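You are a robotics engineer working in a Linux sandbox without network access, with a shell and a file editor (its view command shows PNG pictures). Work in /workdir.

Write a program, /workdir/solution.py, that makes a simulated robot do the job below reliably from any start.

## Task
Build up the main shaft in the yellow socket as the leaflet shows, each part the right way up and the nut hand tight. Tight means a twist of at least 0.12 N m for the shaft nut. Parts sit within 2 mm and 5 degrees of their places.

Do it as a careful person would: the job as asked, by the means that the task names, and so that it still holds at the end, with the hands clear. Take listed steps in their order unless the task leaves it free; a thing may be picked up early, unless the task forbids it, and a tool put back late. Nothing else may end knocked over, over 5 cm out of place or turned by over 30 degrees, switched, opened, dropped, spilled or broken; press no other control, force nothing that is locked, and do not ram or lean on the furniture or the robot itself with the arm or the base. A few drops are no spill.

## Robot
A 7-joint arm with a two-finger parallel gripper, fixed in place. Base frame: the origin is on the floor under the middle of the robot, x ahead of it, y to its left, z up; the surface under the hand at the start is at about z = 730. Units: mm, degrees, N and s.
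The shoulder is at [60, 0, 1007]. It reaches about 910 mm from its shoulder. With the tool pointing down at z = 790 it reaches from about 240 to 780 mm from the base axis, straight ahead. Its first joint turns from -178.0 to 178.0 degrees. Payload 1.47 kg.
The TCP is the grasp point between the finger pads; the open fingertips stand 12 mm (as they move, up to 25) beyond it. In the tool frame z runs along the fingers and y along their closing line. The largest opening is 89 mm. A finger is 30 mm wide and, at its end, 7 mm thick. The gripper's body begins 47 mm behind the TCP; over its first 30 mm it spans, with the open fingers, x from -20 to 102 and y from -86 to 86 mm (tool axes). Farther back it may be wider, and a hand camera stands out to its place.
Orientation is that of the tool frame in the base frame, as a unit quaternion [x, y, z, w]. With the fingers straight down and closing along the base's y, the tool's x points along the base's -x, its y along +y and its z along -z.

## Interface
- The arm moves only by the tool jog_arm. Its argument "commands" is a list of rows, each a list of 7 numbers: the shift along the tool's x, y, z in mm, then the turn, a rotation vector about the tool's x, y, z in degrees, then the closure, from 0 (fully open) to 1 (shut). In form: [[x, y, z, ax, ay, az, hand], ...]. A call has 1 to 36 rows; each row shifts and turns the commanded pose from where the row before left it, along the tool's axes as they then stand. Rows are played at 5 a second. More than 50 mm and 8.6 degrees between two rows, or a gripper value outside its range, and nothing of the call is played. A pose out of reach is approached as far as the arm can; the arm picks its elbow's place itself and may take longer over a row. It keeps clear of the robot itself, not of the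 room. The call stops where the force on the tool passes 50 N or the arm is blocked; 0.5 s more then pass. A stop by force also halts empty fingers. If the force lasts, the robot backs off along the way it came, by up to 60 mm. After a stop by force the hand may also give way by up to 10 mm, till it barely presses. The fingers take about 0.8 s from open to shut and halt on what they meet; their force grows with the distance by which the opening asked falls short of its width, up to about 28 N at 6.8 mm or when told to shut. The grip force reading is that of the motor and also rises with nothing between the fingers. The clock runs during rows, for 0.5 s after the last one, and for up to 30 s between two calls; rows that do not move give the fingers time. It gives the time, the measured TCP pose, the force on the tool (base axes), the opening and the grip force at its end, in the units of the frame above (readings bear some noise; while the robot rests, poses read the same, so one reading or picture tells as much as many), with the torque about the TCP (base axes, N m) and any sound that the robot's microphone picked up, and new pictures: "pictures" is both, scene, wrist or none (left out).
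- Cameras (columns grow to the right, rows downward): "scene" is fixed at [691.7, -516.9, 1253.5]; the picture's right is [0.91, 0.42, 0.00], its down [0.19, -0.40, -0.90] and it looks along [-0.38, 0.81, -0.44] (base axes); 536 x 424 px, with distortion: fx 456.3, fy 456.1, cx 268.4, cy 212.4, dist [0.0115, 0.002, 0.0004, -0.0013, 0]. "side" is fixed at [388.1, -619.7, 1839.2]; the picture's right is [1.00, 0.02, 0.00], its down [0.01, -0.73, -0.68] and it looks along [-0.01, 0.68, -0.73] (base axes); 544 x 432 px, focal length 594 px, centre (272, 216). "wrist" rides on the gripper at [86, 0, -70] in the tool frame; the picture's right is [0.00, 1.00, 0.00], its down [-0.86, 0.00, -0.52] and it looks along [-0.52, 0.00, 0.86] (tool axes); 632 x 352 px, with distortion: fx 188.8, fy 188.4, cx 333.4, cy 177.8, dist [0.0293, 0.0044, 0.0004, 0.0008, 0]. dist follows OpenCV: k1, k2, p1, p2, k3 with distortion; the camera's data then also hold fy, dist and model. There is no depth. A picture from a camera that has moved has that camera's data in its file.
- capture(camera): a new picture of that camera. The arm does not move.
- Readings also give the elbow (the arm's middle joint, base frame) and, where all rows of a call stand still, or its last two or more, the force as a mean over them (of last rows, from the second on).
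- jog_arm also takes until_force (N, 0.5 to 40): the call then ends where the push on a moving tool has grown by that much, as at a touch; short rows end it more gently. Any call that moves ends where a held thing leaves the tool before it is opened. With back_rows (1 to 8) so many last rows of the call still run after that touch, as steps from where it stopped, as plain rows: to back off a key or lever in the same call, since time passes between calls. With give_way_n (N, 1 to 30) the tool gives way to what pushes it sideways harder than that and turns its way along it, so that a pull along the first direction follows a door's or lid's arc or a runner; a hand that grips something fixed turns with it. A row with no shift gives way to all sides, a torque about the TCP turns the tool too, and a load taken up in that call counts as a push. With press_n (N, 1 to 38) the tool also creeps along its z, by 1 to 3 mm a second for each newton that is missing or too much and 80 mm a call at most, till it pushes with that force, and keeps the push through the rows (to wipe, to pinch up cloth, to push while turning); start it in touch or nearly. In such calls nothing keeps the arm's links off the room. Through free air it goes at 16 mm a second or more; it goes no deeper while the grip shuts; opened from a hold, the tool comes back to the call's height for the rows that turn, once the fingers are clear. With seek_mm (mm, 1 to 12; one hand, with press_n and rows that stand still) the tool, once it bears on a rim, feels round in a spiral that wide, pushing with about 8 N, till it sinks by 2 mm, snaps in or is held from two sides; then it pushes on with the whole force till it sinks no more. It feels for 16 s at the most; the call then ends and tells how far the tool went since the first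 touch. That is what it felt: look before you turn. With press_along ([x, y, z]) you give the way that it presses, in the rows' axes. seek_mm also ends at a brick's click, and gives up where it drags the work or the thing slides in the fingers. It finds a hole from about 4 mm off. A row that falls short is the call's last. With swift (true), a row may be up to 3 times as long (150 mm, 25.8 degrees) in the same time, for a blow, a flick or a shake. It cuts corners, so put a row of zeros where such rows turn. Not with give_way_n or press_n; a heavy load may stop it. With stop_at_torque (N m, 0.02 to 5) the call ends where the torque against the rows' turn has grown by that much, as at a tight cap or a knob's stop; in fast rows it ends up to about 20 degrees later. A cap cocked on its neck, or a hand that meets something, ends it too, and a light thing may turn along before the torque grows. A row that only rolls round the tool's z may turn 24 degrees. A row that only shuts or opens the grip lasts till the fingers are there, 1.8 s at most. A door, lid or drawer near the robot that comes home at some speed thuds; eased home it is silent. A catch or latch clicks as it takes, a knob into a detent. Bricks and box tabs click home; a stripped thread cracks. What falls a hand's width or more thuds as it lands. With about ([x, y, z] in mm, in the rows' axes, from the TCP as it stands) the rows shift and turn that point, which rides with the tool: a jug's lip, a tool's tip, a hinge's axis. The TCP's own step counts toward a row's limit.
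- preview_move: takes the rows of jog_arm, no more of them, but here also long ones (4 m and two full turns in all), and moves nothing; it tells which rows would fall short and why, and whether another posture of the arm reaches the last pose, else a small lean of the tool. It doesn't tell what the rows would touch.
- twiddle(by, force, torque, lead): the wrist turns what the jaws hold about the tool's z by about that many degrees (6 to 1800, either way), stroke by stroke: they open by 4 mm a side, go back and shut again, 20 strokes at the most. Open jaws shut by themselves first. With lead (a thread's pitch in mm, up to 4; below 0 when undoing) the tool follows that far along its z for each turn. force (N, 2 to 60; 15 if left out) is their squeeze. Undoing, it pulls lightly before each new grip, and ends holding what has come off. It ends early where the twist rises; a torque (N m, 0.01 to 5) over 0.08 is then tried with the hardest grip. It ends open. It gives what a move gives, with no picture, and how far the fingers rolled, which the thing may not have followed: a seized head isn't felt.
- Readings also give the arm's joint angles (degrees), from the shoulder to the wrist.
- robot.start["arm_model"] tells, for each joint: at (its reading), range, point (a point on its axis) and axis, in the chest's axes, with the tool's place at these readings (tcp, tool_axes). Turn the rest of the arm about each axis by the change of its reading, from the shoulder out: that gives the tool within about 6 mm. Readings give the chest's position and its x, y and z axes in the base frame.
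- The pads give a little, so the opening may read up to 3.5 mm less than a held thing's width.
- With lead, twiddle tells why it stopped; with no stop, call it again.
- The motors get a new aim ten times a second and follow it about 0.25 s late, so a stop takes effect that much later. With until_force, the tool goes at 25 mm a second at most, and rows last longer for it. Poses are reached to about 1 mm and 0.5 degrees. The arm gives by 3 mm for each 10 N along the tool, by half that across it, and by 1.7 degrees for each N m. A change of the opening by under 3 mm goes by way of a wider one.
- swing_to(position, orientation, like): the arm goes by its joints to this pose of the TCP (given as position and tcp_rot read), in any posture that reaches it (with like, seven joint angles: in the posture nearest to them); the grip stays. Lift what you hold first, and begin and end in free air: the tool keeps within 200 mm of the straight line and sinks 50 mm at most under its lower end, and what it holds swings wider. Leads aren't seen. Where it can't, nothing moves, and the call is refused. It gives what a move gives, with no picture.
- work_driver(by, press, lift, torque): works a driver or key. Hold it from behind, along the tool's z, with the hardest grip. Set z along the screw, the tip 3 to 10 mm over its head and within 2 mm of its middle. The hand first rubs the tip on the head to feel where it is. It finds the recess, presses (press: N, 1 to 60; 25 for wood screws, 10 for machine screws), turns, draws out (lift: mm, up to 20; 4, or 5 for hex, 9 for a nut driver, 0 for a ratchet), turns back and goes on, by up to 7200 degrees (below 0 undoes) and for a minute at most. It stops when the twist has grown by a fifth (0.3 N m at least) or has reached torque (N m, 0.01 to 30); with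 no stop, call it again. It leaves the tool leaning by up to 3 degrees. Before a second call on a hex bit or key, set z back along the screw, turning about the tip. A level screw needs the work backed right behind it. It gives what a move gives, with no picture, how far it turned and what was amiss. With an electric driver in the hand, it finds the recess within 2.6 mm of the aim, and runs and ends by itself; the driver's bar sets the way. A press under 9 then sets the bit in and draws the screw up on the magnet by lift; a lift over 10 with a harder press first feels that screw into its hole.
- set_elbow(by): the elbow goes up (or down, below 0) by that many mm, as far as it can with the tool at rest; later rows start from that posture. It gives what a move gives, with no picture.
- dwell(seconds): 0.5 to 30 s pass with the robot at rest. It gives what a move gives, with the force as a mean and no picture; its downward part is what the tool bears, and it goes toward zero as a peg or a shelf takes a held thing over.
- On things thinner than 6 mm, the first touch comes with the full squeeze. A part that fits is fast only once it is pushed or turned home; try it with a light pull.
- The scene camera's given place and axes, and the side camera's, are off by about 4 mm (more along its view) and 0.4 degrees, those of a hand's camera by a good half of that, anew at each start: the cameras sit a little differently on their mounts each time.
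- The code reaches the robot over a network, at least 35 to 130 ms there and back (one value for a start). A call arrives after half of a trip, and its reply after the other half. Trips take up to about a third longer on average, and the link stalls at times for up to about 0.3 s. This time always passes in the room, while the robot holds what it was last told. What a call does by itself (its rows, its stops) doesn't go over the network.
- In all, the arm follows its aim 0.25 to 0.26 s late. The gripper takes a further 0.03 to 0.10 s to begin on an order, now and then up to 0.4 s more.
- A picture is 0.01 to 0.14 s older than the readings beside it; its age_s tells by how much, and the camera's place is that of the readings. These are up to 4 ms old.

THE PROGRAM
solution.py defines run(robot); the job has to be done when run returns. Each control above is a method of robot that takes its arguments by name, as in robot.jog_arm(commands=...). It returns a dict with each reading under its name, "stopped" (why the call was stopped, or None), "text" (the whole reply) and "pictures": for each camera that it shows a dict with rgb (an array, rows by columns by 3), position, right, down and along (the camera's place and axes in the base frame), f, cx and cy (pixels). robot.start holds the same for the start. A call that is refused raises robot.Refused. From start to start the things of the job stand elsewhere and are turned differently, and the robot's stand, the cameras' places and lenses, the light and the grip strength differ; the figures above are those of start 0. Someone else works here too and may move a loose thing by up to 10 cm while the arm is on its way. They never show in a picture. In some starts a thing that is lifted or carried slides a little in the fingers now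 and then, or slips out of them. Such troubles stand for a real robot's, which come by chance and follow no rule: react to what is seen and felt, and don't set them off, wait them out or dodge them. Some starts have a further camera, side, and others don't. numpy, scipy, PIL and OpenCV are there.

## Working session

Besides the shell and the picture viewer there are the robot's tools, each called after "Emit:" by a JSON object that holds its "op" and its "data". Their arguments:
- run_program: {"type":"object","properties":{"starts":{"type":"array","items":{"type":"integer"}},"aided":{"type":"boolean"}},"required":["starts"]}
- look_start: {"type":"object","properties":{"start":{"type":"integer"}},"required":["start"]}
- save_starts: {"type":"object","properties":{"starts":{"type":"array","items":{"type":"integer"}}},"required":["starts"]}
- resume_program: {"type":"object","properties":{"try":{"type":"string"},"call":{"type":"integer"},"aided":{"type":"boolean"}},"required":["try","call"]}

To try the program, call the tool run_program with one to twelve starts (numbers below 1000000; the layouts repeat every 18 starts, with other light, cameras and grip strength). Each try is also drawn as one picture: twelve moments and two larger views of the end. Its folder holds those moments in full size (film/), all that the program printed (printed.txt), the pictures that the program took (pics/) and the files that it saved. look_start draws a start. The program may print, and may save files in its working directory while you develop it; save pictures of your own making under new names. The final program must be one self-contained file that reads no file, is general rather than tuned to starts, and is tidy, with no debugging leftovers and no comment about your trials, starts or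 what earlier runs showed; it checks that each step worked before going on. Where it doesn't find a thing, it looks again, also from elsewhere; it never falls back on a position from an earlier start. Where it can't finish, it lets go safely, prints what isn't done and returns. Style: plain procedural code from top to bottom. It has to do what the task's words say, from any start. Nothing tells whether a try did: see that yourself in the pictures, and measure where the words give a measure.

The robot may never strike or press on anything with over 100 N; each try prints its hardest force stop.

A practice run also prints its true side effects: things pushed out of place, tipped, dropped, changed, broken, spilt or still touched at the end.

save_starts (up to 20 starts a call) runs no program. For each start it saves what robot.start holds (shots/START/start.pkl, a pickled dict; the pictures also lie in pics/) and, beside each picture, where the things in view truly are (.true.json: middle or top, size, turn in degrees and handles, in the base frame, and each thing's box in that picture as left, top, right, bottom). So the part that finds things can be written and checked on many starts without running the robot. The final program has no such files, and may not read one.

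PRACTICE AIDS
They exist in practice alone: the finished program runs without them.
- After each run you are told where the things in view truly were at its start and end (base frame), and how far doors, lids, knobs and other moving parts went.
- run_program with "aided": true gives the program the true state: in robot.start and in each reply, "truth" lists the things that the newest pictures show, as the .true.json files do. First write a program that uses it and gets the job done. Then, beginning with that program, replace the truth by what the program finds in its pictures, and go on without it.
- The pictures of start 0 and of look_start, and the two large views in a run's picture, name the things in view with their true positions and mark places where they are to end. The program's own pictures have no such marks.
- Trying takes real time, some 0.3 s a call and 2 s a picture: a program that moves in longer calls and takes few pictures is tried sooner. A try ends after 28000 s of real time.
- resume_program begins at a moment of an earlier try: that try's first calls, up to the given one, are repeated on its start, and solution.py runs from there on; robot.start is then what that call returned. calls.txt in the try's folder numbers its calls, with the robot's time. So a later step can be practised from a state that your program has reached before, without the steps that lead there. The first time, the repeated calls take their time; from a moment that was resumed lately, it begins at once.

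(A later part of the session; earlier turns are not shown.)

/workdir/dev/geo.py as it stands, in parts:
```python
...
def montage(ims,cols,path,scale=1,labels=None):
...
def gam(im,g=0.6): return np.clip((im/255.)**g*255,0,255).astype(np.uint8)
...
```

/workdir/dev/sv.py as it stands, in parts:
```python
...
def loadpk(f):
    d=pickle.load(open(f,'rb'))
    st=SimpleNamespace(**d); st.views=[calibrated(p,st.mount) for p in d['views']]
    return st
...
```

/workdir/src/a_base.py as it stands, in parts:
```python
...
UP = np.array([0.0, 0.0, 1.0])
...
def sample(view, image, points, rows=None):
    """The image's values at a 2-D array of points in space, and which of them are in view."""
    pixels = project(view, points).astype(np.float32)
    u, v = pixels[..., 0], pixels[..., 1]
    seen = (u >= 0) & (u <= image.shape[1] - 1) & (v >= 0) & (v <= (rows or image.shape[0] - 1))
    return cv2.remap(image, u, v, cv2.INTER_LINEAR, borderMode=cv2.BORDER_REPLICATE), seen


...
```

```bash
cd /workdir && cat src/b_see.py src/c_survey.py
```

```text
from a_base import *
# ---------------------------------------------------------------- the parts

def make_part(name, bore, profile, grip, brass=False, post=0.0):
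    """`profile` lists (radius, height) up the outside, the right way up; `grip` is the width
    between the pads; `post` is how high the part stands on its rack, if it has one."""
    radii, heights = np.array(profile, float).T
    return SimpleNamespace(name=name, bore=bore, radii=radii, heights=heights, grip=grip, brass=brass,
                           post=post, radius=radii.max(), height=heights[-1], sided=radii[0] != radii[-1])


BRONZE = make_part('bronze washer', 10.4, [(19, 0), (19, 3)], 37.6, brass=True, post=14.5)
NEEDLES = make_part('needle bearing', 10.2, [(13.3, 0), (13.3, 24)], 26.7)
LARGE_DOG = make_part('large dog gear', 13.7, [(28.5, 0), (28.5, 13), (24, 13.1), (24, 17.5), (17, 17.6), (16.7, 24)], 56.6)
RING_DOWN = make_part('ring, teeth down', 17.0, [(24.5, 0), (24.5, 3), (21, 3.1), (21, 7)], 48.5, brass=True, post=12.0)
HUB = make_part('hub', 10.0, [(21.3, 0), (21.3, 14.5)], 43.9)
SLEEVE = make_part('sleeve', 22.3, [(28.5, 0), (28.5, 20)], 56.6)
RING_UP = make_part('ring, teeth up', 17.0, [(21, 0), (21, 3.9), (24.5, 4), (24.5, 7)], 48.5, brass=True, post=12.0)
SMALL_DOG = make_part('small dog gear', 13.7, [(16.7, 0), (17, 6.4), (24, 6.5), (24, 11), (25.5, 11.1), (25.5, 24)], 50.3)
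COLLAR = make_part('collar', 10.2, [(15.7, 0), (15.7, 9)], 31.9)
LARGE_GEAR = make_part('large gear', 10.2, [(23.2, 0), (23.2, 12)], 45.5)
SMALL_GEAR = make_part('small gear', 10.2, [(18.3, 0), (18.3, 12)], 35.6)
TAPER = make_part('taper bearing', 8.7, [(21, 0), (21, 2), (16.9, 12), (12.3, 12.1), (12.3, 15)], 41.5)
WASHER = make_part('steel washer', 7.4, [(14, 0), (14, 4)], 27.9, post=14.0)
NUT = make_part('nut', 7.1, [(12.6, 0), (12.6, 12.5)], 24.2, brass=True)
ORDER = [BRONZE, NEEDLES, LARGE_DOG, RING_DOWN, HUB, SLEEVE, RING_UP, NEEDLES, SMALL_DOG,
         COLLAR, LARGE_GEAR, SMALL_GEAR, TAPER, WASHER, NUT]
SEATS = [50.5, 53.5, 53.5, 69.5, 77.0, 74.0, 91.5, 91.5, 91.5, 115.0, 124.0, 136.0, 148.0, 163.0, 168.0]
POST_PLAY = 1.8


def make_item(part, middle, axes, score):
    """A part as seen somewhere: on the bench, on a post or on the shaft."""
    return SimpleNamespace(part=part, middle=middle, axes=axes, score=score, on='bench', flats=None)


def underside(part, axes):
    """How far the part reaches below its middle when it is turned like this."""
    return (part.radii * np.hypot(axes[0, 2], axes[1, 2]) - (part.heights - part.height / 2) * axes[2, 2]).max()


def tilt_of(axes):
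    return np.degrees(np.arccos(np.clip(axes[2, 2], -1.0, 1.0)))


# ---------------------------------------------------------------- matching a part to pictures

def add_cues(st, view):
    """Give a view its maps of edge direction, of what is not mat and of what is brass."""
    smooth = cv2.GaussianBlur(view.rgb, (0, 0), 0.6)
    logs = np.log(smooth + 15.0)
    gx, gy = cv2.Sobel(logs, -1, 1, 0, scale=0.125), cv2.Sobel(logs, -1, 0, 1, scale=0.125)
    xx, xy, yy = (gx * gx).mean(-1), (gx * gy).mean(-1), (gy * gy).mean(-1)
    strength = np.sqrt(xx + yy) + 1e-6
    scale = 1.0 / (strength * (strength + 0.06))
    colour = np.dstack([tint(smooth) @ np.float32([0.6, 0.8]), logs.mean(-1)])
    values, seen = sample(view, colour, level_grid(st.socket - 40.0 * st.frame[:, 1], (400, 150), 4.0, st.frame))
    values = values[seen]
    bluest = values[values[:, 0] > np.percentile(values[:, 0], 40)]
    mat = np.median(bluest, axis=0)
    warmth = mat[0] - colour[..., 0]
    darkness = np.clip(mat[1] - colour[..., 1] - 0.3, 0.0, 0.5)
    view.cues = np.dstack([(xx - yy) * scale, 2 * xy * scale,
                           np.clip((warmth + 0.3 * darkness - 0.15) / 0.17, 0, 1),
                           np.clip((warmth - 0.55) / 0.2, 0, 1)]).astype(np.float32)
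    view.socket = st.socket
    return view


def behind_part(part, points, eye, grow, along):
    """Which points' lines of sight pass through the part; all in the part's own axes."""
    rays = (eye - points) / np.linalg.norm(eye - points, axis=-1, keepdims=True)
    probes = points[:, None] + rays[:, None] * along[:, None]
    radius, height = np.hypot(probes[..., 0], probes[..., 1]), probes[..., 2] + part.height / 2
    return ((abs(probes[..., 2]) < part.height / 2 + grow) & (radius > part.bore - grow)
            & (radius < np.interp(height, part.heights, part.radii) + grow)).any(1)


def behind_shaft(view, points):
    """Which points the shaft hides from a view."""
    start, line = points - view.socket, view.pos - points
    share = np.clip(-(start * line)[:, :2].sum(1) / (line * line)[:, :2].sum(1), 0.0, 1.0)
    nearest = start + share[:, None] * line
    return (share > 0) & (np.hypot(nearest[:, 0], nearest[:, 1]) < SHAFT_RADIUS + 1.0) & (nearest[:, 2] < SHAFT_TOP)


def outline(part, eye):
    """What a camera at `eye` sees of a part round its own middle: points on its edges, the
    pieces of edge that they stand for, points within it and points just beside it."""
    angles = np.arange(32) * np.pi / 16
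    radial = np.c_[np.cos(angles), np.sin(angles), np.zeros(32)]
    levels = part.heights - part.height / 2
    corners = list(zip(part.radii, levels))
    rims = corners + [(part.bore, levels[0]), (part.bore, levels[-1])]
    if part.post:
        rims.append((part.bore - POST_PLAY, min(levels[-1], 0.5)))
    edges = [r * radial + z * UP for r, z in rims]
    pieces = [r * np.pi / 16 * np.cross(UP, radial) for r, _ in rims]
    aside = np.cross(UP, eye) / max(np.hypot(eye[0], eye[1]), 1e-6)
    steps = np.arange(1.0, part.height, 2.0)
    for side in (aside, -aside):
        edges.append(np.outer(np.interp(steps, part.heights, part.radii), side) + np.outer(steps + levels[0], UP))
        pieces.append(np.tile(2.0 * UP, (len(steps), 1)))
    edges, pieces = np.concatenate(edges), np.concatenate(pieces)
    shown = ~behind_part(part, edges, eye, -0.3, np.arange(1.0, 50.0, 1.5))
    r, z = corners[-1 if eye[2] > 0 else 0]
    within = np.concatenate([(r - 1.5) * radial[::2] + z * UP, (part.bore + 1.5) * radial[::2] + z * UP,
                             (part.radius - 1.5) * radial[::2] + levels[part.radii.argmax()] * UP])
    beside = np.concatenate([(r + 4.0) * radial[::2] + z * UP for r, z in corners])
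    beside = beside[~behind_part(part, beside, eye, 1.5, np.arange(-45.0, 45.0, 3.0))]
    return edges[shown], pieces[shown], within, beside


def matcher(part, middle, axes, views):
    """A function that rates, from 0 to about 1, how well the part matches the views at given places."""
    models = []
    for view in views:
        edges, pieces, within, beside = (p @ axes.T for p in outline(part, (view.pos - middle) @ axes))
        shown = ~behind_shaft(view, middle + edges)
        edges, pieces = edges[shown], pieces[shown]
        dx, dy = (project(view, middle + edges + pieces / 2) - project(view, middle + edges - pieces / 2)).T
        length = np.hypot(dx, dy) + 1e-9
        across = np.c_[dy * dy - dx * dx, -2 * dx * dy] / (length * length.sum())[:, None]
        models.append((view, np.concatenate([edges, within, beside]), across, len(edges), len(within)))

    def rate(places):
        total = 0.0
        for view, points, across, edge_count, within_count in models:
            cues, _ = sample(view, view.cues, np.atleast_2d(places)[:, None] + points)
            stuff = cues[:, edge_count:, 3 if part.brass else 2]
            total += 1.4 * (cues[:, :edge_count, :2] * across).sum((1, 2))
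            total += 0.3 * (stuff[:, :within_count].mean(1) - stuff[:, within_count:].mean(1))
        return total / len(models)
    return rate


def best_views(st, views, point, count=3):
    """The steepest views that show a point clear of the fingers and of the shaft."""
    rated = []
    for view in views:
        u, v = project(view, point + 26.0 * np.r_[np.eye(3)[:2], -np.eye(3)[:2]]).T
        line = np.linspace(point, view.pos, 40) - st.socket
        blocked = ((np.hypot(line[:, 0], line[:, 1]) < 26.0) & (line[:, 2] < SHAFT_TOP)).any()
        if u.min() > 0 and u.max() < view.rgb.shape[1] and v.min() > 0 and v.max() < FREE_ROWS + 8:
            rated.append((np.hypot(*(view.pos - point)[:2]) / (view.pos - point)[2] + blocked, view))
    rated.sort(key=lambda entry: entry[0])
    return [view for slant, view in rated[:count] if slant < max(0.9, rated[0][0] + 0.01)]


def fit_part(part, middle, axes, views, reach):
    """The best place for the part, level with `middle` and within `reach` of it."""
    rate = matcher(part, middle, axes, views)
    for half, cell in ((reach, 1.5), (1.0, 0.5), (0.3, 0.15)):
        places = level_grid(middle, (half, half), cell).reshape(-1, 3)
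        scores = rate(places)
        middle = places[scores.argmax()]
    return make_item(part, middle, axes, scores.max())


def best_of(fits):
    return max(fits, key=lambda fit: fit.score)


def refine(fit, views):
    """Improve a fit by shifting and tilting it freely."""
    steps = np.stack(np.meshgrid(*[np.arange(-2.0, 3.0)] * 3), -1).reshape(-1, 3)
    for angle in (8.0, 8.0, 4.0, 4.0, 2.0):
        places, start = fit.middle + steps * angle / 8.0, fit.axes
        for axes in [start] + [start @ turn(axis, way * angle) for axis in 'xy' for way in (1, -1)]:
            scores = matcher(fit.part, fit.middle, axes, views)(places)
            if scores.max() > fit.score:
                fit.middle, fit.axes, fit.score = places[scores.argmax()], axes, scores.max()
    return fit


def nut_flats(view, item):
    """The headings at which the pads meet two flats of an upright nut."""
    top = item.middle + item.part.height / 2 * UP
    grid = level_grid(top, (16, 16), 0.5)
    logs = np.log(sample(view, view.rgb, grid)[0] + 15.0)
    slope = cv2.Sobel(logs, -1, 1, 0) + 1j * cv2.Sobel(logs, -1, 0, 1)
    band = abs(np.linalg.norm(grid - top, axis=-1) - 12.5) < 2.0
    normal = np.degrees(np.angle((slope[band] ** 6 / (abs(slope[band]) ** 5 + 1e-9)).sum())) / 6.0
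    return normal + 90.0 + np.arange(0.0, 360.0, 60.0)


def map_bench(st, views, height):
    """A map in 2 mm cells of what is not mat, each cell from the view most nearly above it."""
    grid = level_grid(st.socket + st.frame @ [20.0, 60.0, height], (480, 320), 2.0, st.frame)
    stuff, nearest = np.ones(grid.shape[:2], np.float32), np.full(grid.shape[:2], np.inf)
    for view in views:
        cues, seen = sample(view, view.cues, grid, FREE_ROWS)
        away = np.linalg.norm((grid - view.pos)[..., :2], axis=-1)
        better = seen & (away < nearest)
        stuff[better], nearest[better] = cues[better][:, 2], away[better]
    return grid, (stuff > 0.5).astype(np.uint8)
from b_see import *
# ---------------------------------------------------------------- surveying the bench

def look_over_bench(st, offset):
    """Wrist pictures of the whole mat; `offset` shifts the places they are taken from."""
    right = np.degrees(np.arctan2(st.frame[1, 0], st.frame[0, 0]))
    views = []
    for x, y, turned, lean in ((-50, 90, 180, 0), (-230, 140, 180, 14), (-270, -20, -90, 0), (-90, -20, -90, 0),
                               (90, -20, -90, 0), (270, -20, -90, 0), (230, 140, 0, 14), (50, 90, 0, 0)):
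        axes = hand_axes(right + turned, lean)
        point = st.socket + st.frame @ (np.array([x, y, OVER_SHAFT + 80.0]) + offset) - axes @ CAMERA
        out = (point - st.shoulder) * [1, 1, 0]
        point -= out * max(0.0, 1.0 - HIGH_REACH / np.linalg.norm(out))
        approach(st, point, axes, FULL_GAP, pictures='wrist')
        views.append(add_cues(st, wrist_view(st)))
    return views


def find_leaflet(st, grid, stuff):
    """Points on the leaflet's board, which leans back from the longest edge behind the socket."""
    best = (-1.0, None, None)
    for angle in range(-12, 13):
        axes = st.frame @ turn('z', angle)
        cells = level_grid(st.socket + 150.0 * st.frame[:, 1], (380, 110), 2.0, axes)
        index = ((cells - grid[0, 0]) @ st.frame / 2.0).astype(np.float32)
        values = cv2.remap(stuff.astype(np.float32), index[..., 0], index[..., 1], cv2.INTER_LINEAR)
        pattern = np.full((24, int(LEAFLET[0] / 2) + 20), -1.0, np.float32)
        pattern[4:, 10:-10] = 0.4
        pattern[4:, 30:-30] = 0.3
        scores = cv2.matchTemplate(values, pattern, cv2.TM_CCORR)
        row, column = np.unravel_index(scores.argmax(), scores.shape)
        if scores.max() > best[0]:
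            best = (scores.max(), cells[row + 4, column + pattern.shape[1] // 2], axes)
    _, foot, axes = best
    slope = axes @ turn('x', 90.0 - LEAFLET_LEAN)
    st.leaflet = SimpleNamespace(foot=foot, axes=axes, points=level_grid(
        foot + slope[:, 1] * LEAFLET[1] / 2, np.array(LEAFLET) / 2, 6.0, slope).reshape(-1, 3))


def map_fixtures(st, views):
    """Find the mat's extent, the leaflet and the plates that lie on the mat."""
    grid, stuff = map_bench(st, views, PLATE_TOP / 2)
    find_leaflet(st, grid, stuff)
    local = (grid - st.socket) @ st.frame
    mat = local[cv2.erode(1 - stuff, disc(3)) > 0]
    st.mat = np.percentile(mat[:, :2], (0.2, 99.8), axis=0) + [[-8.0], [8.0]]
    behind = (grid - st.leaflet.foot) @ st.leaflet.axes
    leaflet = (abs(behind[..., 0]) < LEAFLET[0] / 2 + 6.0) & (behind[..., 1] > -6.0)
    within = ((local[..., :2] > st.mat[0] + 4.0) & (local[..., :2] < st.mat[1] - 4.0)).all(-1)
    labels, count = ndimage.label(cv2.morphologyEx(stuff, cv2.MORPH_OPEN, np.ones((25, 25), np.uint8)) * ~leaflet)
    racks = [k for k in range(1, count + 1) if within[labels == k].all() and behind[labels == k][:, 1].max() < 30.0]
    st.rack_cells = np.isin(labels, racks) & ((abs(local[..., :2]) - PLATE).max(-1) > 15.0)
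    st.racks = grid[st.rack_cells] + (RACK_TOP - PLATE_TOP / 2) * UP
    st.floor = within & ~leaflet
    st.grid = grid


def things_on_mat(st, views, parts):
    """For each thing on the mat, the best fit of each of these parts, standing upright."""
    grid, stuff = map_bench(st, views, 12.0)
    wide = cv2.morphologyEx(stuff, cv2.MORPH_OPEN, np.ones((25, 25), np.uint8))
    rest = (stuff > 0) & (cv2.dilate(wide, disc(2)) == 0) & st.floor
    things = []
    while len(things) < 25:
        heap = cv2.GaussianBlur(ndimage.binary_fill_holes(rest).astype(np.float32), (0, 0), 6.0)
        spot = grid[np.unravel_index(heap.argmax(), heap.shape)]
        if heap.max() < 0.15:
            break
        rest &= np.linalg.norm((grid - spot)[..., :2], axis=-1) > 14.0
        chosen = best_views(st, views, spot)
        if chosen:
            fits = {p.name: fit_part(p, at_height(st, spot, p.height / 2), np.eye(3), chosen, 12.0) for p in parts}
            best = best_of(fits.values())
            rest &= np.linalg.norm((grid - best.middle)[..., :2], axis=-1) > best.part.radius + 7.0
            things.append(fits)
    return things


def things_on_racks(st, views, parts):
    """For each thing on a rack's post, the best fit of each of these parts."""
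    racks = cv2.erode(st.rack_cells.astype(np.uint8), disc(7)) > 0
    found, cells = [], st.grid[racks]
    while racks.any():
        spot = st.grid[racks][0] + st.frame @ [12.0, 15.0, 0.0]
        racks &= abs((st.grid - spot) @ st.frame)[..., :2].max(-1) > 17.0
        chosen = best_views(st, views, spot)
        if chosen:
            found += [fit_part(p, at_height(st, spot, p.post + p.height / 2), np.eye(3), chosen, 18.0) for p in parts]
    spots = []
    for fit in sorted(found, key=lambda fit: -fit.score):
        on_rack = np.linalg.norm((cells - fit.middle)[:, :2], axis=1).min() < 2.0
        if on_rack and fit.score > 0.25 and all(np.linalg.norm((fit.middle - spot)[:2]) > 45.0 for spot in spots):
            spots.append(fit.middle)
    return [{p.name: fit_part(p, at_height(st, spot, p.post + p.height / 2), np.eye(3), best_views(st, views, spot), 3.0)
             for p in parts} for spot in spots]


def share_out(st, things, parts):
    """Give each part the thing that suits it, so that all suit best together.
    Things left over keep their best fit, but with no score."""
    for fit in (fit for fits in things for fit in fits.values()):
        fit.score *= 0.7 ** sum(part is fit.part and np.linalg.norm(place - fit.middle) < 6.0 for part, place in st.doubts)
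    scores = np.array([[fits[p.name].score for p in parts] for fits in things]).reshape(len(things), len(parts))
    shared = {i: things[i][parts[j].name] for i, j in zip(*linear_sum_assignment(-scores))}
    for i, fits in enumerate(things):
        if i not in shared:
            shared[i] = best_of(fits.values())
            shared[i].score = 0.0
    return list(shared.values())


def survey(st, offset=(0.0, 0.0, 0.0)):
    """Look over the bench and note where the parts are that are still to go on."""
    st.views = look_over_bench(st, offset)
    if st.leaflet is None:
        map_fixtures(st, st.views)
    racked = [part for part in ORDER[st.done:] if part.post]
    loose = [part for part in ORDER[st.done:] if not part.post]
    st.items = share_out(st, things_on_mat(st, st.views, loose), loose)
    for item in share_out(st, things_on_racks(st, st.views, racked), racked) if racked else []:
        item.on = 'post'
        st.items.append(item)
    note('survey', '; '.join(f'{f.part.name[:9]} {((f.middle - st.socket) @ st.frame)[:2].round()} {f.score:.2f}' for f in st.items))
    keep(st, 'survey')


def noted(st, part):
    """The part as the last survey saw it, if it was plain to see. Steel on a grey rack is faint."""
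    items = [item for item in st.items if item.part is part and item.score > (0.28 if part is WASHER else 0.6)]
    return best_of(items) if items else None


def support(st, point):
    """The height of the mat or plate under a point."""
    if (abs((point - st.socket) @ st.frame)[:2] < PLATE).all():
        return PLATE_TOP
    return RACK_TOP if (np.linalg.norm((st.racks - point)[:, :2], axis=1) < 3.0).any() else 0.0


def fit_any_way(st, part, spot, views):
    """The best fit near `spot` of a part that may lie any way up, or lean on something."""
    flat, tilted = [], []
    for tilt, step in ((0, 360), (180, 360), (15, 60), (165, 60), (32, 45), (148, 45), (60, 30), (120, 30), (90, 15)):
        for direction in range(0, 360, step) if part.sided or tilt <= 90 else []:
            axes = turn('z', direction) @ turn('y', tilt)
            fit = fit_part(part, at_height(st, spot, support(st, spot) + underside(part, axes)), axes, views, 15.0)
            (tilted if tilt % 180 else flat).append(fit)
    tilted = [refine(fit, views) for fit in sorted(tilted, key=lambda fit: -fit.score)[:4]]
    lying = best_of(flat)
    note('    anyway', [round(f.score, 2) for f in flat], [(round(f.score, 2), round(tilt_of(f.axes)), round(f.middle[2] - st.bench)) for f in tilted])
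    return best_of([lying] + [fit for fit in tilted if fit.score > lying.score + 0.06
                              and (6.0 < tilt_of(fit.axes) < 174.0 or fit.middle[2] > lying.middle[2] + 6.0)])
```

```bash
cd /workdir && grep -v preview runs/022_start2/log.txt | cut -c1-230 | tail -60; ls runs/022_start2
```

```text
PART 3 needle bearing clock 86.8
  plan (13, 73, -110, 0, 0, np.float64(37.6))
  look needle bearing [-0.15, -0.15] 1.07 at [-47.98, -145.97, 12.0]
  grip needle bearing 26.8 err [0.29, -0.81, -0.73] F [-0.1, 0.3, 0.9]
  lower needle bearing bottom 115.2 goal 114.54 e [0.01, -0.26] 26.8
  seat needle bearing home [0.35, -0.5, 3.0] 0.6 best [0.35, -0.5, 3.0] 0.6
PART 4 large dog gear clock 122.8
  plan (12, 43, -140, 0, 0, np.float64(68.0))
  look large dog gear [0.0, 1.5] 0.82 at [-328.23, 1.69, 12.0]
  grip large dog gear 56.8 err [-0.12, 0.41, -1.06] F [0.2, 0.4, 0.6]
  lower large dog gear bottom 118.7 goal 117.44 e [1.25, 0.83] 56.8
    centre [1.25, 0.83]
    centre [-0.55, -0.37]
    centre [-0.45, -0.37]
    centre [-0.35, -0.37]
  seat large dog gear home [1.3, 0.5, 1.5] 0.53 best [1.65, 0.2, 1.5] 0.53
PART 5 ring, teeth down clock 162.4
  plan (4, 4, -120, 0, 0, np.float64(60.0))
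  look ring, teeth down [0.65, -4.0] 1.08 at [-208.42, 74.61, 15.5]
  grip ring, teeth down 48.4 err [-0.99, -1.0, -0.02] F [-0.8, 0.4, 0.2]
  lower ring, teeth down bottom 123.4 goal 123.94 e [0.06, 0.32] 48.4
  seat ring, teeth down home [1.15, 1.15, 3.0] 0.69 best [1.15, 2.65, 6.0] 0.71
PART 6 hub clock 204.0
  plan (13, 62, -60, 0, 0, np.float64(53.6))
  look hub [0.85, 0.15] 1.15 at [-128.32, -44.1, 7.25]
  grip hub 43.8 err [0.3, -0.63, -0.0] F [0.3, 0.0, 0.3]
  lower hub bottom 116.5 goal 116.64 e [-0.53, -0.5] 43.8
  seat hub home [-0.15, -0.65, 3.0] 0.59 best [0.3, 0.8, 9.0] 0.65
PART 7 sleeve clock 242.6
  plan (12, 61, 150, 0, 0, np.float64(68.0))
  look sleeve [-0.35, 0.8] 1.13 at [-344.31, -119.19, 10.0]
  grip sleeve 56.1 err [0.46, 0.83, -0.16] F [0.1, -0.3, 0.4]
  lower sleeve bottom 117.4 goal 118.74 e [-0.56, 0.14] 56.1
    centre [-0.56, 0.14]
  seat sleeve home [-0.35, -1.15, 3.0] 0.67 best [0.0, -0.15, 9.0] 0.78
  plan (0, 11, -20, 42, 0, np.float64(68.0))
  grip sleeve 56.8 err [-0.81, 0.93, -0.12] F [-1.2, -2.8, 0.7]
REGRIP sleeve
  lower sleeve bottom 82.3 goal 71.0 e [-0.09, 0.38] 56.8
  seat sleeve home [-0.5, 0.65, 3.0] 0.65 best [-0.15, 0.35, 6.0] 0.72
  plan (0, 11, -60, 42, 0, np.float64(68.0))
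  approach failed [-11.33, 14.81, 66.86] clock: 330.3 / wrist_force: [0.4, -0.8, -1.0] / moment: [-0.01, -0.05, 0.01] / finger_gap: 68.1 / joint angles: [57.0, 62.3, 3.7, 20.7, -16.9, 120.5, -26.4] / out of reach, approached as fa
  plan (0, 11, -40, 42, 0, np.float64(68.0))
  grip sleeve 56.4 err [0.28, -0.55, 0.92] F [0.4, 0.0, -0.1]
REGRIP sleeve
  lower sleeve bottom 79.59 goal 71.0 e [0.07, -0.07] 56.4
  seat sleeve home [0.0, 0.85, 3.0] 0.72 best [-0.15, 0.35, 6.0] 0.79
  plan (0, 11, -40, 42, 0, np.float64(68.0))
  grip sleeve 56.5 err [-0.02, 0.23, -0.53] F [-1.2, -0.6, -0.4]
REGRIP sleeve
  lower sleeve bottom 80.5 goal 71.0 e [0.28, 0.22] 56.5
  seat sleeve home [0.35, 0.35, 3.0] 0.68 best [0.0, 0.65, 6.0] 0.75
  plan (0, 11, -40, 42, 0, np.float64(68.0))
  grip sleeve 56.3 err [-0.82, -0.57, 0.02] F [-0.5, 0.2, -0.1]
REGRIP sleeve
  lower sleeve bottom 80.19 goal 71.0 e [-0.29, 0.29] 56.3
    centre [-0.29, 0.29]
    centre [-0.29, 0.29]
  seat sleeve home [0.15, 0.35, 3.0] 0.7 best [0.2, 0.35, 7.5] 0.78
END 447.3
000_survey.pkl
001_look.pkl
002_seat.pkl
003_look.pkl
004_seat.pkl
005_look.pkl
006_seat.pkl
007_look.pkl
008_seat.pkl
009_look.pkl
010_seat.pkl
011_look.pkl
012_seat.pkl
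013_seat.pkl
014_seat.pkl
015_seat.pkl
016_seat.pkl
calls.txt
film
film.png
log.txt
pics
printed.txt
solution.py
```

```bash
cd /workdir && cat runs/022_start2/printed.txt | tail -40; ls runs/022_start2/film; cat dev/t18.py; cat dev/t15.py; cat dev/sv.py
```

```text
REGRIP sleeve
  approach failed [-11.33, 14.81, 66.86] clock: 330.3 / wrist_force: [0.4, -0.8, -1.0] / moment: [-0.01, -0.05
REGRIP sleeve
REGRIP sleeve
REGRIP sleeve
Stopped: the sleeve could not be seated. Not done: sleeve; ring, teeth up; needle bearing; small dog gear; collar; large gear; small gear; taper bearing; steel washer; nut
END 447.3
00_0s.png
01_28s.png
02_46s.png
03_77s.png
04_101s.png
05_123s.png
06_158s.png
07_189s.png
08_243s.png
09_303s.png
10_361s.png
11_447s.png
from sv import *
ims=[];lab=[]
for f in sys.argv[1:]:
    st=loadpk(f); v=st.views[0]
    u,w=project(v,st.socket+90*UP).astype(int)
    im=gam(v.rgb,0.7)[max(w-55,0):w+55,u-60:u+60]
    ims.append(im);lab.append(f[12:-9]+' '+st.part[:4])
montage(ims,5,'/workdir/pics/a.png',scale=3,labels=lab)
from sv import *
ims=[]
for f in sys.argv[1:]:
    st=loadpk(f); v=st.views[0]
    d=st.socket-v.pos; print(v.pos-st.socket); d[2]=0; d/=np.linalg.norm(d); e=np.array([d[1],-d[0],0])
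    s=6
    U,Z=np.meshgrid(np.arange(-35,35,1/s),np.arange(195,60,-1/s))
    im,_=sample(v,v.rgb,st.socket+U[...,None]*e+Z[...,None]*UP)
    im=gam(im,0.7)
    for z in range(70,195,10):
        r=int((195-z)*s); im[r,::8]=(255,0,0); cv2.putText(im,str(z),(0,r),0,0.4,(255,255,0),1)
    ims.append(im)
montage(ims,len(ims),'/workdir/pics/a.png')
import sys; sys.path.insert(0,'/workdir/src'); sys.path.insert(0,'/workdir/dev')
from a_base import *
import pickle,glob
from PIL import Image
from geo import montage,gam
def loadsv(s):
    f=sorted(glob.glob(f'/workdir/runs/01[345]_start{s}/survey.pkl'))[-1]
    d=pickle.load(open(f,'rb'))
    st=SimpleNamespace(**d); st.views=[calibrated(p,st.mount) for p in d['views']]
    return st
def ortho(st,h=10,cell=1.0):
    grid=level_grid(st.socket+st.frame@[20,-30,h],(470,270),cell,st.frame)[::-1]
    out=np.zeros(grid.shape);best=np.full(grid.shape[:2],1e9)
    for v in st.views:
        im,seen=sample(v,v.rgb,grid,FREE_ROWS)
        d=np.linalg.norm((grid-v.pos)[...,:2],axis=-1)+1e9*~seen
        m=d<best; out[m]=im[m]; best[m]=d[m]
    return out.astype(np.uint8)
if __name__=='__main__':
    for k in range(3):
        montage([gam(ortho(loadsv(s)),0.75) for s in range(6*k,6*k+6)],2,f'/workdir/pics/o{k}.png',labels=list(range(6*k,6*k+6)))
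def loadpk(f):
    d=pickle.load(open(f,'rb'))
    st=SimpleNamespace(**d); st.views=[calibrated(p,st.mount) for p in d['views']]
    return st
def loadpic(f,mount):
    import json
    p=json.load(open(f[:-4]+'.json')); p['rgb']=np.array(Image.open(f).convert('RGB'))
    return calibrated(p,mount)
```

View /workdir/runs/022_start2/film.png

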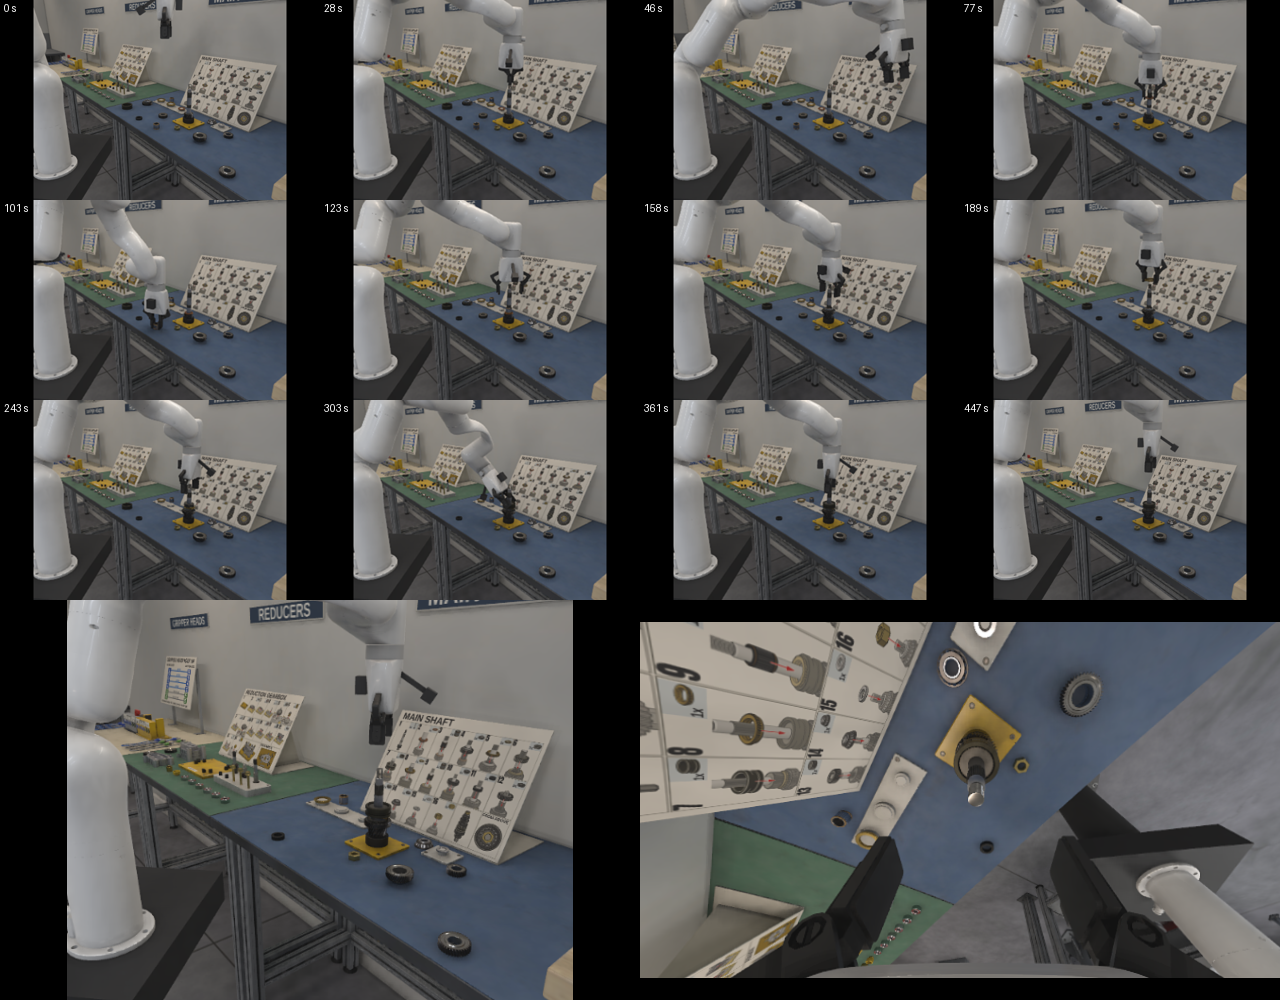

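```bash
cd /workdir/dev && cat > t21.py <<'E'
from sv import *
ims=[];lab=[]
zlo,zhi=40,135
for f in sys.argv[1:]:
    if f.isdigit(): zhi=int(f); zlo=zhi-95; continue
    st=loadpk(f)
    for v in st.views:
        d=st.socket-v.pos; d[2]=0; d/=np.linalg.norm(d); e=np.array([d[1],-d[0],0])
        s=4
        U,Z=np.meshgrid(np.arange(-38,38,1/s),np.arange(zhi,zlo,-1/s))
        im,_=sample(v,v.rgb,st.socket+U[...,None]*e+Z[...,None]*UP)
        im=np.ascontiguousarray(gam(im,0.6))
        for z in range(zlo//10*10+10,zhi,10):
            r=int((zhi-z)*s); im[r,::12]=(255,0,0); cv2.putText(im,str(z),(0,r),0,0.35,(255,255,0),1)
        ims.append(im); lab.append(f[-12:-9]+' '+st.part[:8])
montage(ims,4,'/workdir/pics/a.png',labels=lab)
E
python3 t21.py ../runs/022_start2/00{4,6,8}_seat.pkl ../runs/022_start2/01{0,2,6}_seat.pkl
```

```text
(no output)
```

View /workdir/pics/a.png

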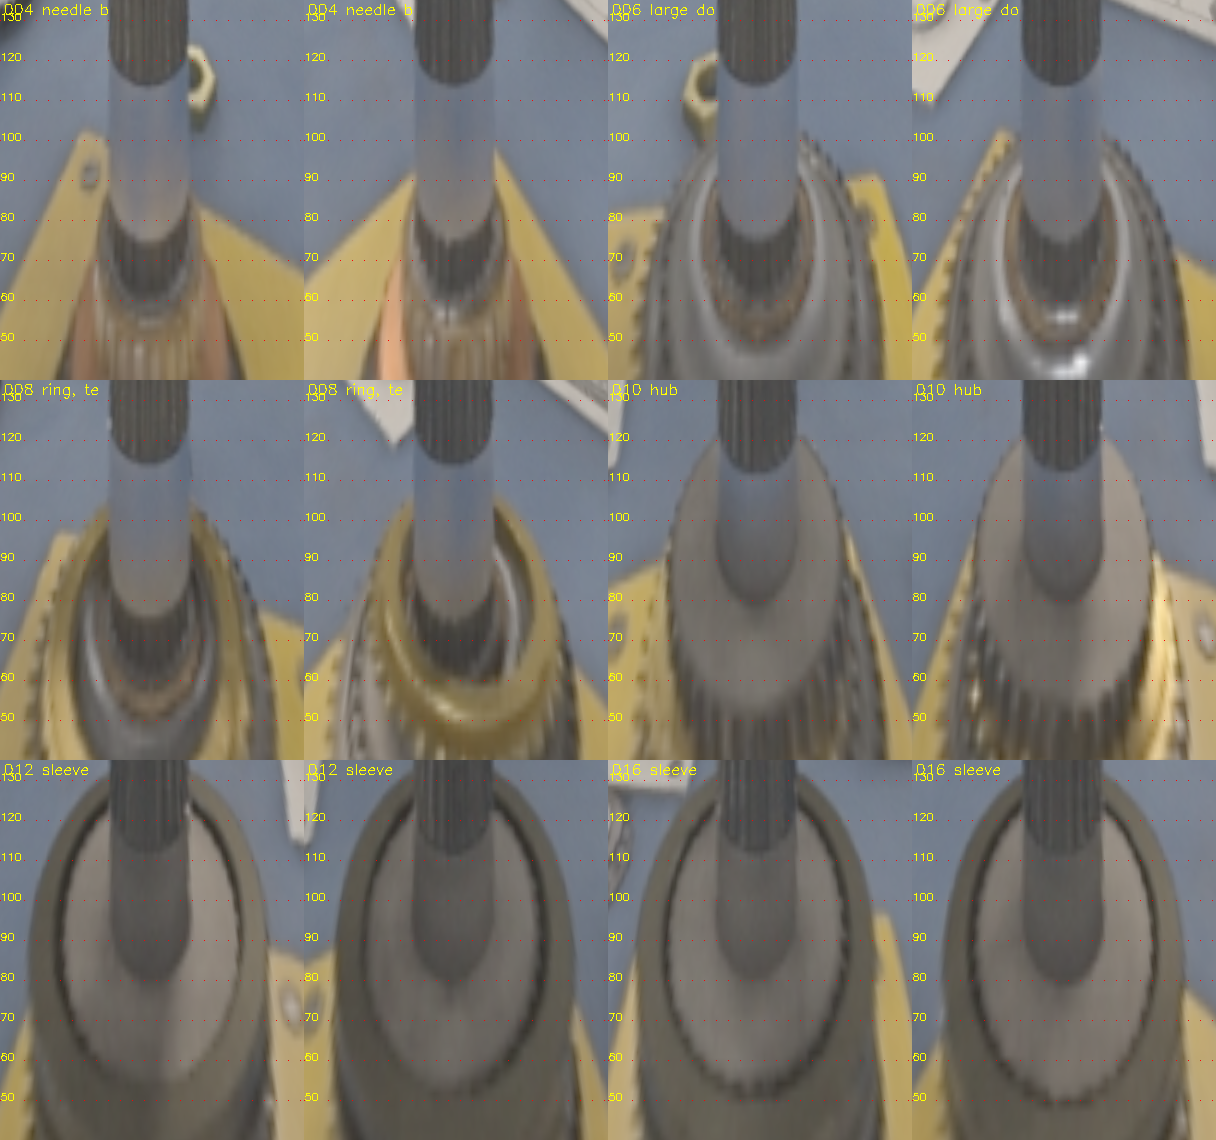

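```bash
cd /workdir && grep -v preview runs/022_start17/log.txt | grep -v "  look\|    centre" | cut -c1-330 | sed -n '3,200p' | tail -52
```

```text
  seat large dog gear home [1.3, 0.85, 3.0] 0.53 best [1.65, 1.15, 3.0] 0.54
PART 5 ring, teeth down clock 166.9
  plan (4, 4, -120, 0, 0, np.float64(60.0))
  grip ring, teeth down 48.3 err [-0.35, -0.29, -0.92] F [-0.1, -0.4, 0.2]
  lower ring, teeth down bottom 121.5 goal 122.84 e [-0.26, -1.13] 48.3
  seat ring, teeth down home [1.3, 0.3, 3.0] 0.69 best [1.15, 2.65, 9.0] 0.74
PART 6 hub clock 212.7
  plan (13, 72, -120, 0, 0, np.float64(53.6))
  grip hub 44.1 err [2.29, -0.35, 0.2] F [0.5, -0.2, -0.1]
  lower hub bottom 115.01 goal 116.65 e [0.02, 0.13] 44.1
  seat hub home [-0.5, -0.15, 1.5] 0.7 best [-0.5, -0.15, 1.5] 0.7
PART 7 sleeve clock 248.9
  plan (2, 7, 10, 0, 6, np.float64(63.0))
  grip sleeve 56.6 err [-0.12, 0.17, -0.16] F [0.2, 0.0, -0.1]
  lower sleeve bottom 118.29 goal 118.64 e [0.11, 0.31] 56.6
  seat sleeve home [0.0, -0.35, 3.0] 0.71 best [0.0, -0.35, 3.0] 0.71
PART 8 ring, teeth up clock 297.8
  plan (1, 4, -90, -9, 0, np.float64(60.0))
  grip ring, teeth up 48.3 err [-0.7, -0.63, -0.97] F [0.1, -0.2, -0.2]
  lower ring, teeth up bottom 119.4 goal 119.73 e [-1.5, 0.28] 48.3
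  seat ring, teeth up home [-0.35, -1.0, 1.5] 0.89 best [-0.35, -1.0, 1.5] 0.89
PART 9 needle bearing clock 342.5
  plan (13, 73, -110, 0, 0, np.float64(37.6))
  grip needle bearing 27.0 err [-0.21, 1.3, 0.37] F [-0.1, 0.2, -0.1]
  lower needle bearing bottom 115.4 goal 115.74 e [0.09, -0.38] 27.0
  seat needle bearing home [0.35, 0.35, -1.5] 0.57 best [0.35, 0.35, -1.5] 0.57
PART 10 small dog gear clock 380.0
  plan (13, 71, 120, 0, 0, np.float64(62.0))
  grip small dog gear 50.2 err [-1.39, 0.27, 0.37] F [0.8, 0.3, 0.4]
  lower small dog gear bottom 119.5 goal 117.84 e [-0.4, 0.02] 50.2
  seat small dog gear home [-1.0, 0.85, -1.5] 0.34 best [0.15, 3.65, 9.0] 0.53
  plan (2, 9, -70, 27, 0, np.float64(62.0))
  grip small dog gear 51.1 err [0.88, -0.23, -0.49] F [0.6, 0.4, 0.1]
REGRIP small dog gear
  lower small dog gear bottom 103.1 goal 103.16 e [-0.54, 1.53] 51.1
  seat small dog gear home [-1.0, 1.3, 3.0] 0.36 best [-3.85, 4.3, 7.5] 0.54
  plan (3, 11, -50, 27, 0, np.float64(62.0))
  grip small dog gear 50.8 err [-1.58, -0.56, 0.19] F [-0.6, 0.6, -0.4]
REGRIP small dog gear
  lower small dog gear bottom 103.62 goal 104.06 e [-1.77, 1.59] 50.8
  seat small dog gear home [-1.3, 1.15, 3.0] 0.33 best [1.15, -2.15, 13.5] 0.55
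  plan (0, 14, 90, 42, 0, np.float64(62.0))
  grip small dog gear 51.2 err [0.96, -0.68, -2.36] F [-0.9, -0.3, 1.0]
REGRIP small dog gear
  lower small dog gear bottom 104.85 goal 88.5 e [0.78, -0.17] 51.2
  seat small dog gear home [0.0, -0.15, 3.0] 0.34 best [1.65, -1.35, 13.5] 0.57
  plan (2, 11, 130, 35, 0, np.float64(62.0))
  grip small dog gear 50.7 err [-0.68, 0.13, 0.21] F [0.5, -0.1, -0.4]
REGRIP small dog gear
  lower small dog gear bottom 106.29 goal 88.5 e [0.76, -0.2] 50.7
  seat small dog gear home [-1.15, 1.3, 3.0] 0.37 best [-0.5, 2.65, 15.0] 0.56
END 563.8
```

```bash
cd /workdir && grep -v preview runs/022_start13/log.txt | grep -v "  look\|    centre" | cut -c1-330 | sed -n '/PART 5/,/PART 12/p'; grep -n -i "force" runs/022_start13/calls.txt | grep -v until_force | head
```

```text
PART 5 ring, teeth down clock 207.0
  plan (4, 4, -110, 0, 0, np.float64(60.0))
  grip ring, teeth down 48.7 err [-0.49, -0.23, -0.82] F [3.2, 0.9, 0.3]
  lower ring, teeth down bottom 123.6 goal 123.24 e [-0.22, 0.69] 48.7
  seat ring, teeth down home [0.3, 0.15, 3.0] 0.58 best [0.0, -0.3, 12.0] 0.81
  plan (0, 11, -80, 42, 0, np.float64(60.0))
  approach failed [-8.18, 42.46, 71.78] clock: 263.8 / wrist_force: [0.3, 0.2, -1.0] / moment: [-0.05, 0.01, 0.03] / finger_gap: 60.6 / joint angles: [59.5, 62.7, 10.9, 20.3, -14.7, 131.2, -5.2] / out of reach, approached as far as the arm can: row 20 (row 20: the arm is stretched; short by 3.0 mm and 3.0 degrees) / stops so far
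  plan (0, 11, 180, 42, 0, np.float64(60.0))
  approach failed [-74.15, 96.09, 71.78] clock: 273.6 / wrist_force: [-0.3, 0.0, -0.7] / moment: [0.03, 0.0, -0.03] / finger_gap: 60.6 / joint angles: [57.6, 61.8, 11.4, 22.1, -13.2, 131.0, -2.7] / out of reach, approached as far as the arm can: row 1 (row 1: the arm is stretched; short by 9.0 mm and 3.0 degrees) / stops so far:
  plan (0, 11, 160, 42, 0, np.float64(60.0))
  grip ring, teeth down 48.5 err [0.57, -0.03, 0.63] F [-0.1, 0.8, -0.1]
REGRIP ring, teeth down
  lower ring, teeth down bottom 73.9 goal 66.5 e [0.91, 0.53] 48.5
  seat ring, teeth down home [-0.35, 0.15, 0.0] 0.78 best [-0.35, 0.15, 0.0] 0.78
PART 6 hub clock 310.3
  plan (12, 43, -130, 0, 0, np.float64(53.6))
  grip hub 43.7 err [-0.79, 0.24, -0.4] F [-0.4, -1.4, 2.3]
  lower hub bottom 117.5 goal 117.24 e [-0.01, -0.24] 43.7
  seat hub home [-0.85, 0.15, 1.5] 0.66 best [-0.85, 0.15, 1.5] 0.66
PART 7 sleeve clock 343.9
  plan (13, 70, -90, 0, 0, np.float64(68.0))
  grip sleeve 56.5 err [0.05, 0.28, -0.96] F [0.0, 0.9, -0.3]
  lower sleeve bottom 119.1 goal 117.64 e [-0.27, -0.57] 56.5
  seat sleeve home [0.0, 0.0, 1.5] 0.79 best [0.0, 0.0, 1.5] 0.79
PART 8 ring, teeth up clock 381.9
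  plan (4, 4, -100, 0, 0, np.float64(60.0))
  grip ring, teeth up 48.7 err [0.56, -0.06, 0.08] F [0.5, -0.6, 0.2]
  lower ring, teeth up bottom 123.9 goal 123.74 e [0.78, -0.55] 48.7
  seat ring, teeth up home [0.5, 0.8, 0.0] 0.79 best [0.5, 0.8, 0.0] 0.79
PART 9 needle bearing clock 428.3
  plan (11, 17, -130, 0, 0, np.float64(37.6))
  grip needle bearing 26.7 err [0.61, -0.2, -0.53] F [0.1, 1.1, -0.1]
  lower needle bearing bottom 113.7 goal 114.84 e [-0.36, -0.19] 26.7
  seat needle bearing home [0.2, -0.15, -1.5] 0.58 best [0.2, -0.15, -1.5] 0.58
PART 10 small dog gear clock 465.8
  plan (12, 35, -120, 0, 0, np.float64(62.0))
  grip small dog gear 50.4 err [-0.03, 0.27, -0.53] F [-0.5, -1.0, 0.6]
  lower small dog gear bottom 118.6 goal 117.64 e [0.44, -0.25] 50.4
  seat small dog gear home [0.0, -0.8, 3.0] 0.31 best [1.5, 0.15, 7.5] 0.45
  plan (0, 7, -140, 27, 0, np.float64(62.0))
  grip small dog gear 51.1 err [-0.06, -0.33, -0.17] F [-0.2, 0.0, -0.1]
REGRIP small dog gear
  lower small dog gear bottom 102.6 goal 103.44 e [0.4, 0.23] 51.1
  seat small dog gear home [0.85, -0.85, 3.0] 0.39 best [-0.5, -1.15, 10.5] 0.53
  plan (1, 10, 80, 35, 0, np.float64(62.0))
  grip small dog gear 51.1 err [0.62, 0.39, 0.21] F [0.1, -0.4, -0.2]
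REGRIP small dog gear
  lower small dog gear bottom 102.13 goal 88.5 e [-0.35, -0.08] 51.1
  seat small dog gear home [-1.3, 0.2, 3.0] 0.36 best [-0.3, -0.15, 6.0] 0.46
  plan (-2, 5, 0, 27, 0, np.float64(62.0))
  grip small dog gear 51.2 err [0.04, 0.04, -0.38] F [-0.5, -0.5, 0.0]
REGRIP small dog gear
  lower small dog gear bottom 102.63 goal 102.82 e [0.01, 0.01] 51.2
  seat small dog gear home [-1.15, 1.3, 3.0] 0.46 best [-1.15, 1.35, 3.0] 0.46
PART 11 collar clock 611.2
  plan (13, 73, -150, 0, 0, np.float64(42.4))
  grip collar 32.0 err [-0.37, -0.25, 0.0] F [-0.7, -0.4, 0.3]
  lower collar bottom 116.4 goal 115.44 e [-0.0, -0.13] 32.0
  seat collar home [-0.35, -0.15, 0.0] 0.72 best [-0.35, -0.15, 0.0] 0.72
PART 12 large gear clock 641.6
```

```bash
cd /workdir/dev && ls ../runs/022_start17/*seat* | tail -8 && python3 t21.py 160 $(ls ../runs/022_start17/*seat* | tail -7 | head -6)
```

```text
../runs/022_start17/012_seat.pkl
../runs/022_start17/014_seat.pkl
../runs/022_start17/016_seat.pkl
../runs/022_start17/018_seat.pkl
../runs/022_start17/019_seat.pkl
../runs/022_start17/020_seat.pkl
../runs/022_start17/021_seat.pkl
../runs/022_start17/022_seat.pkl
```

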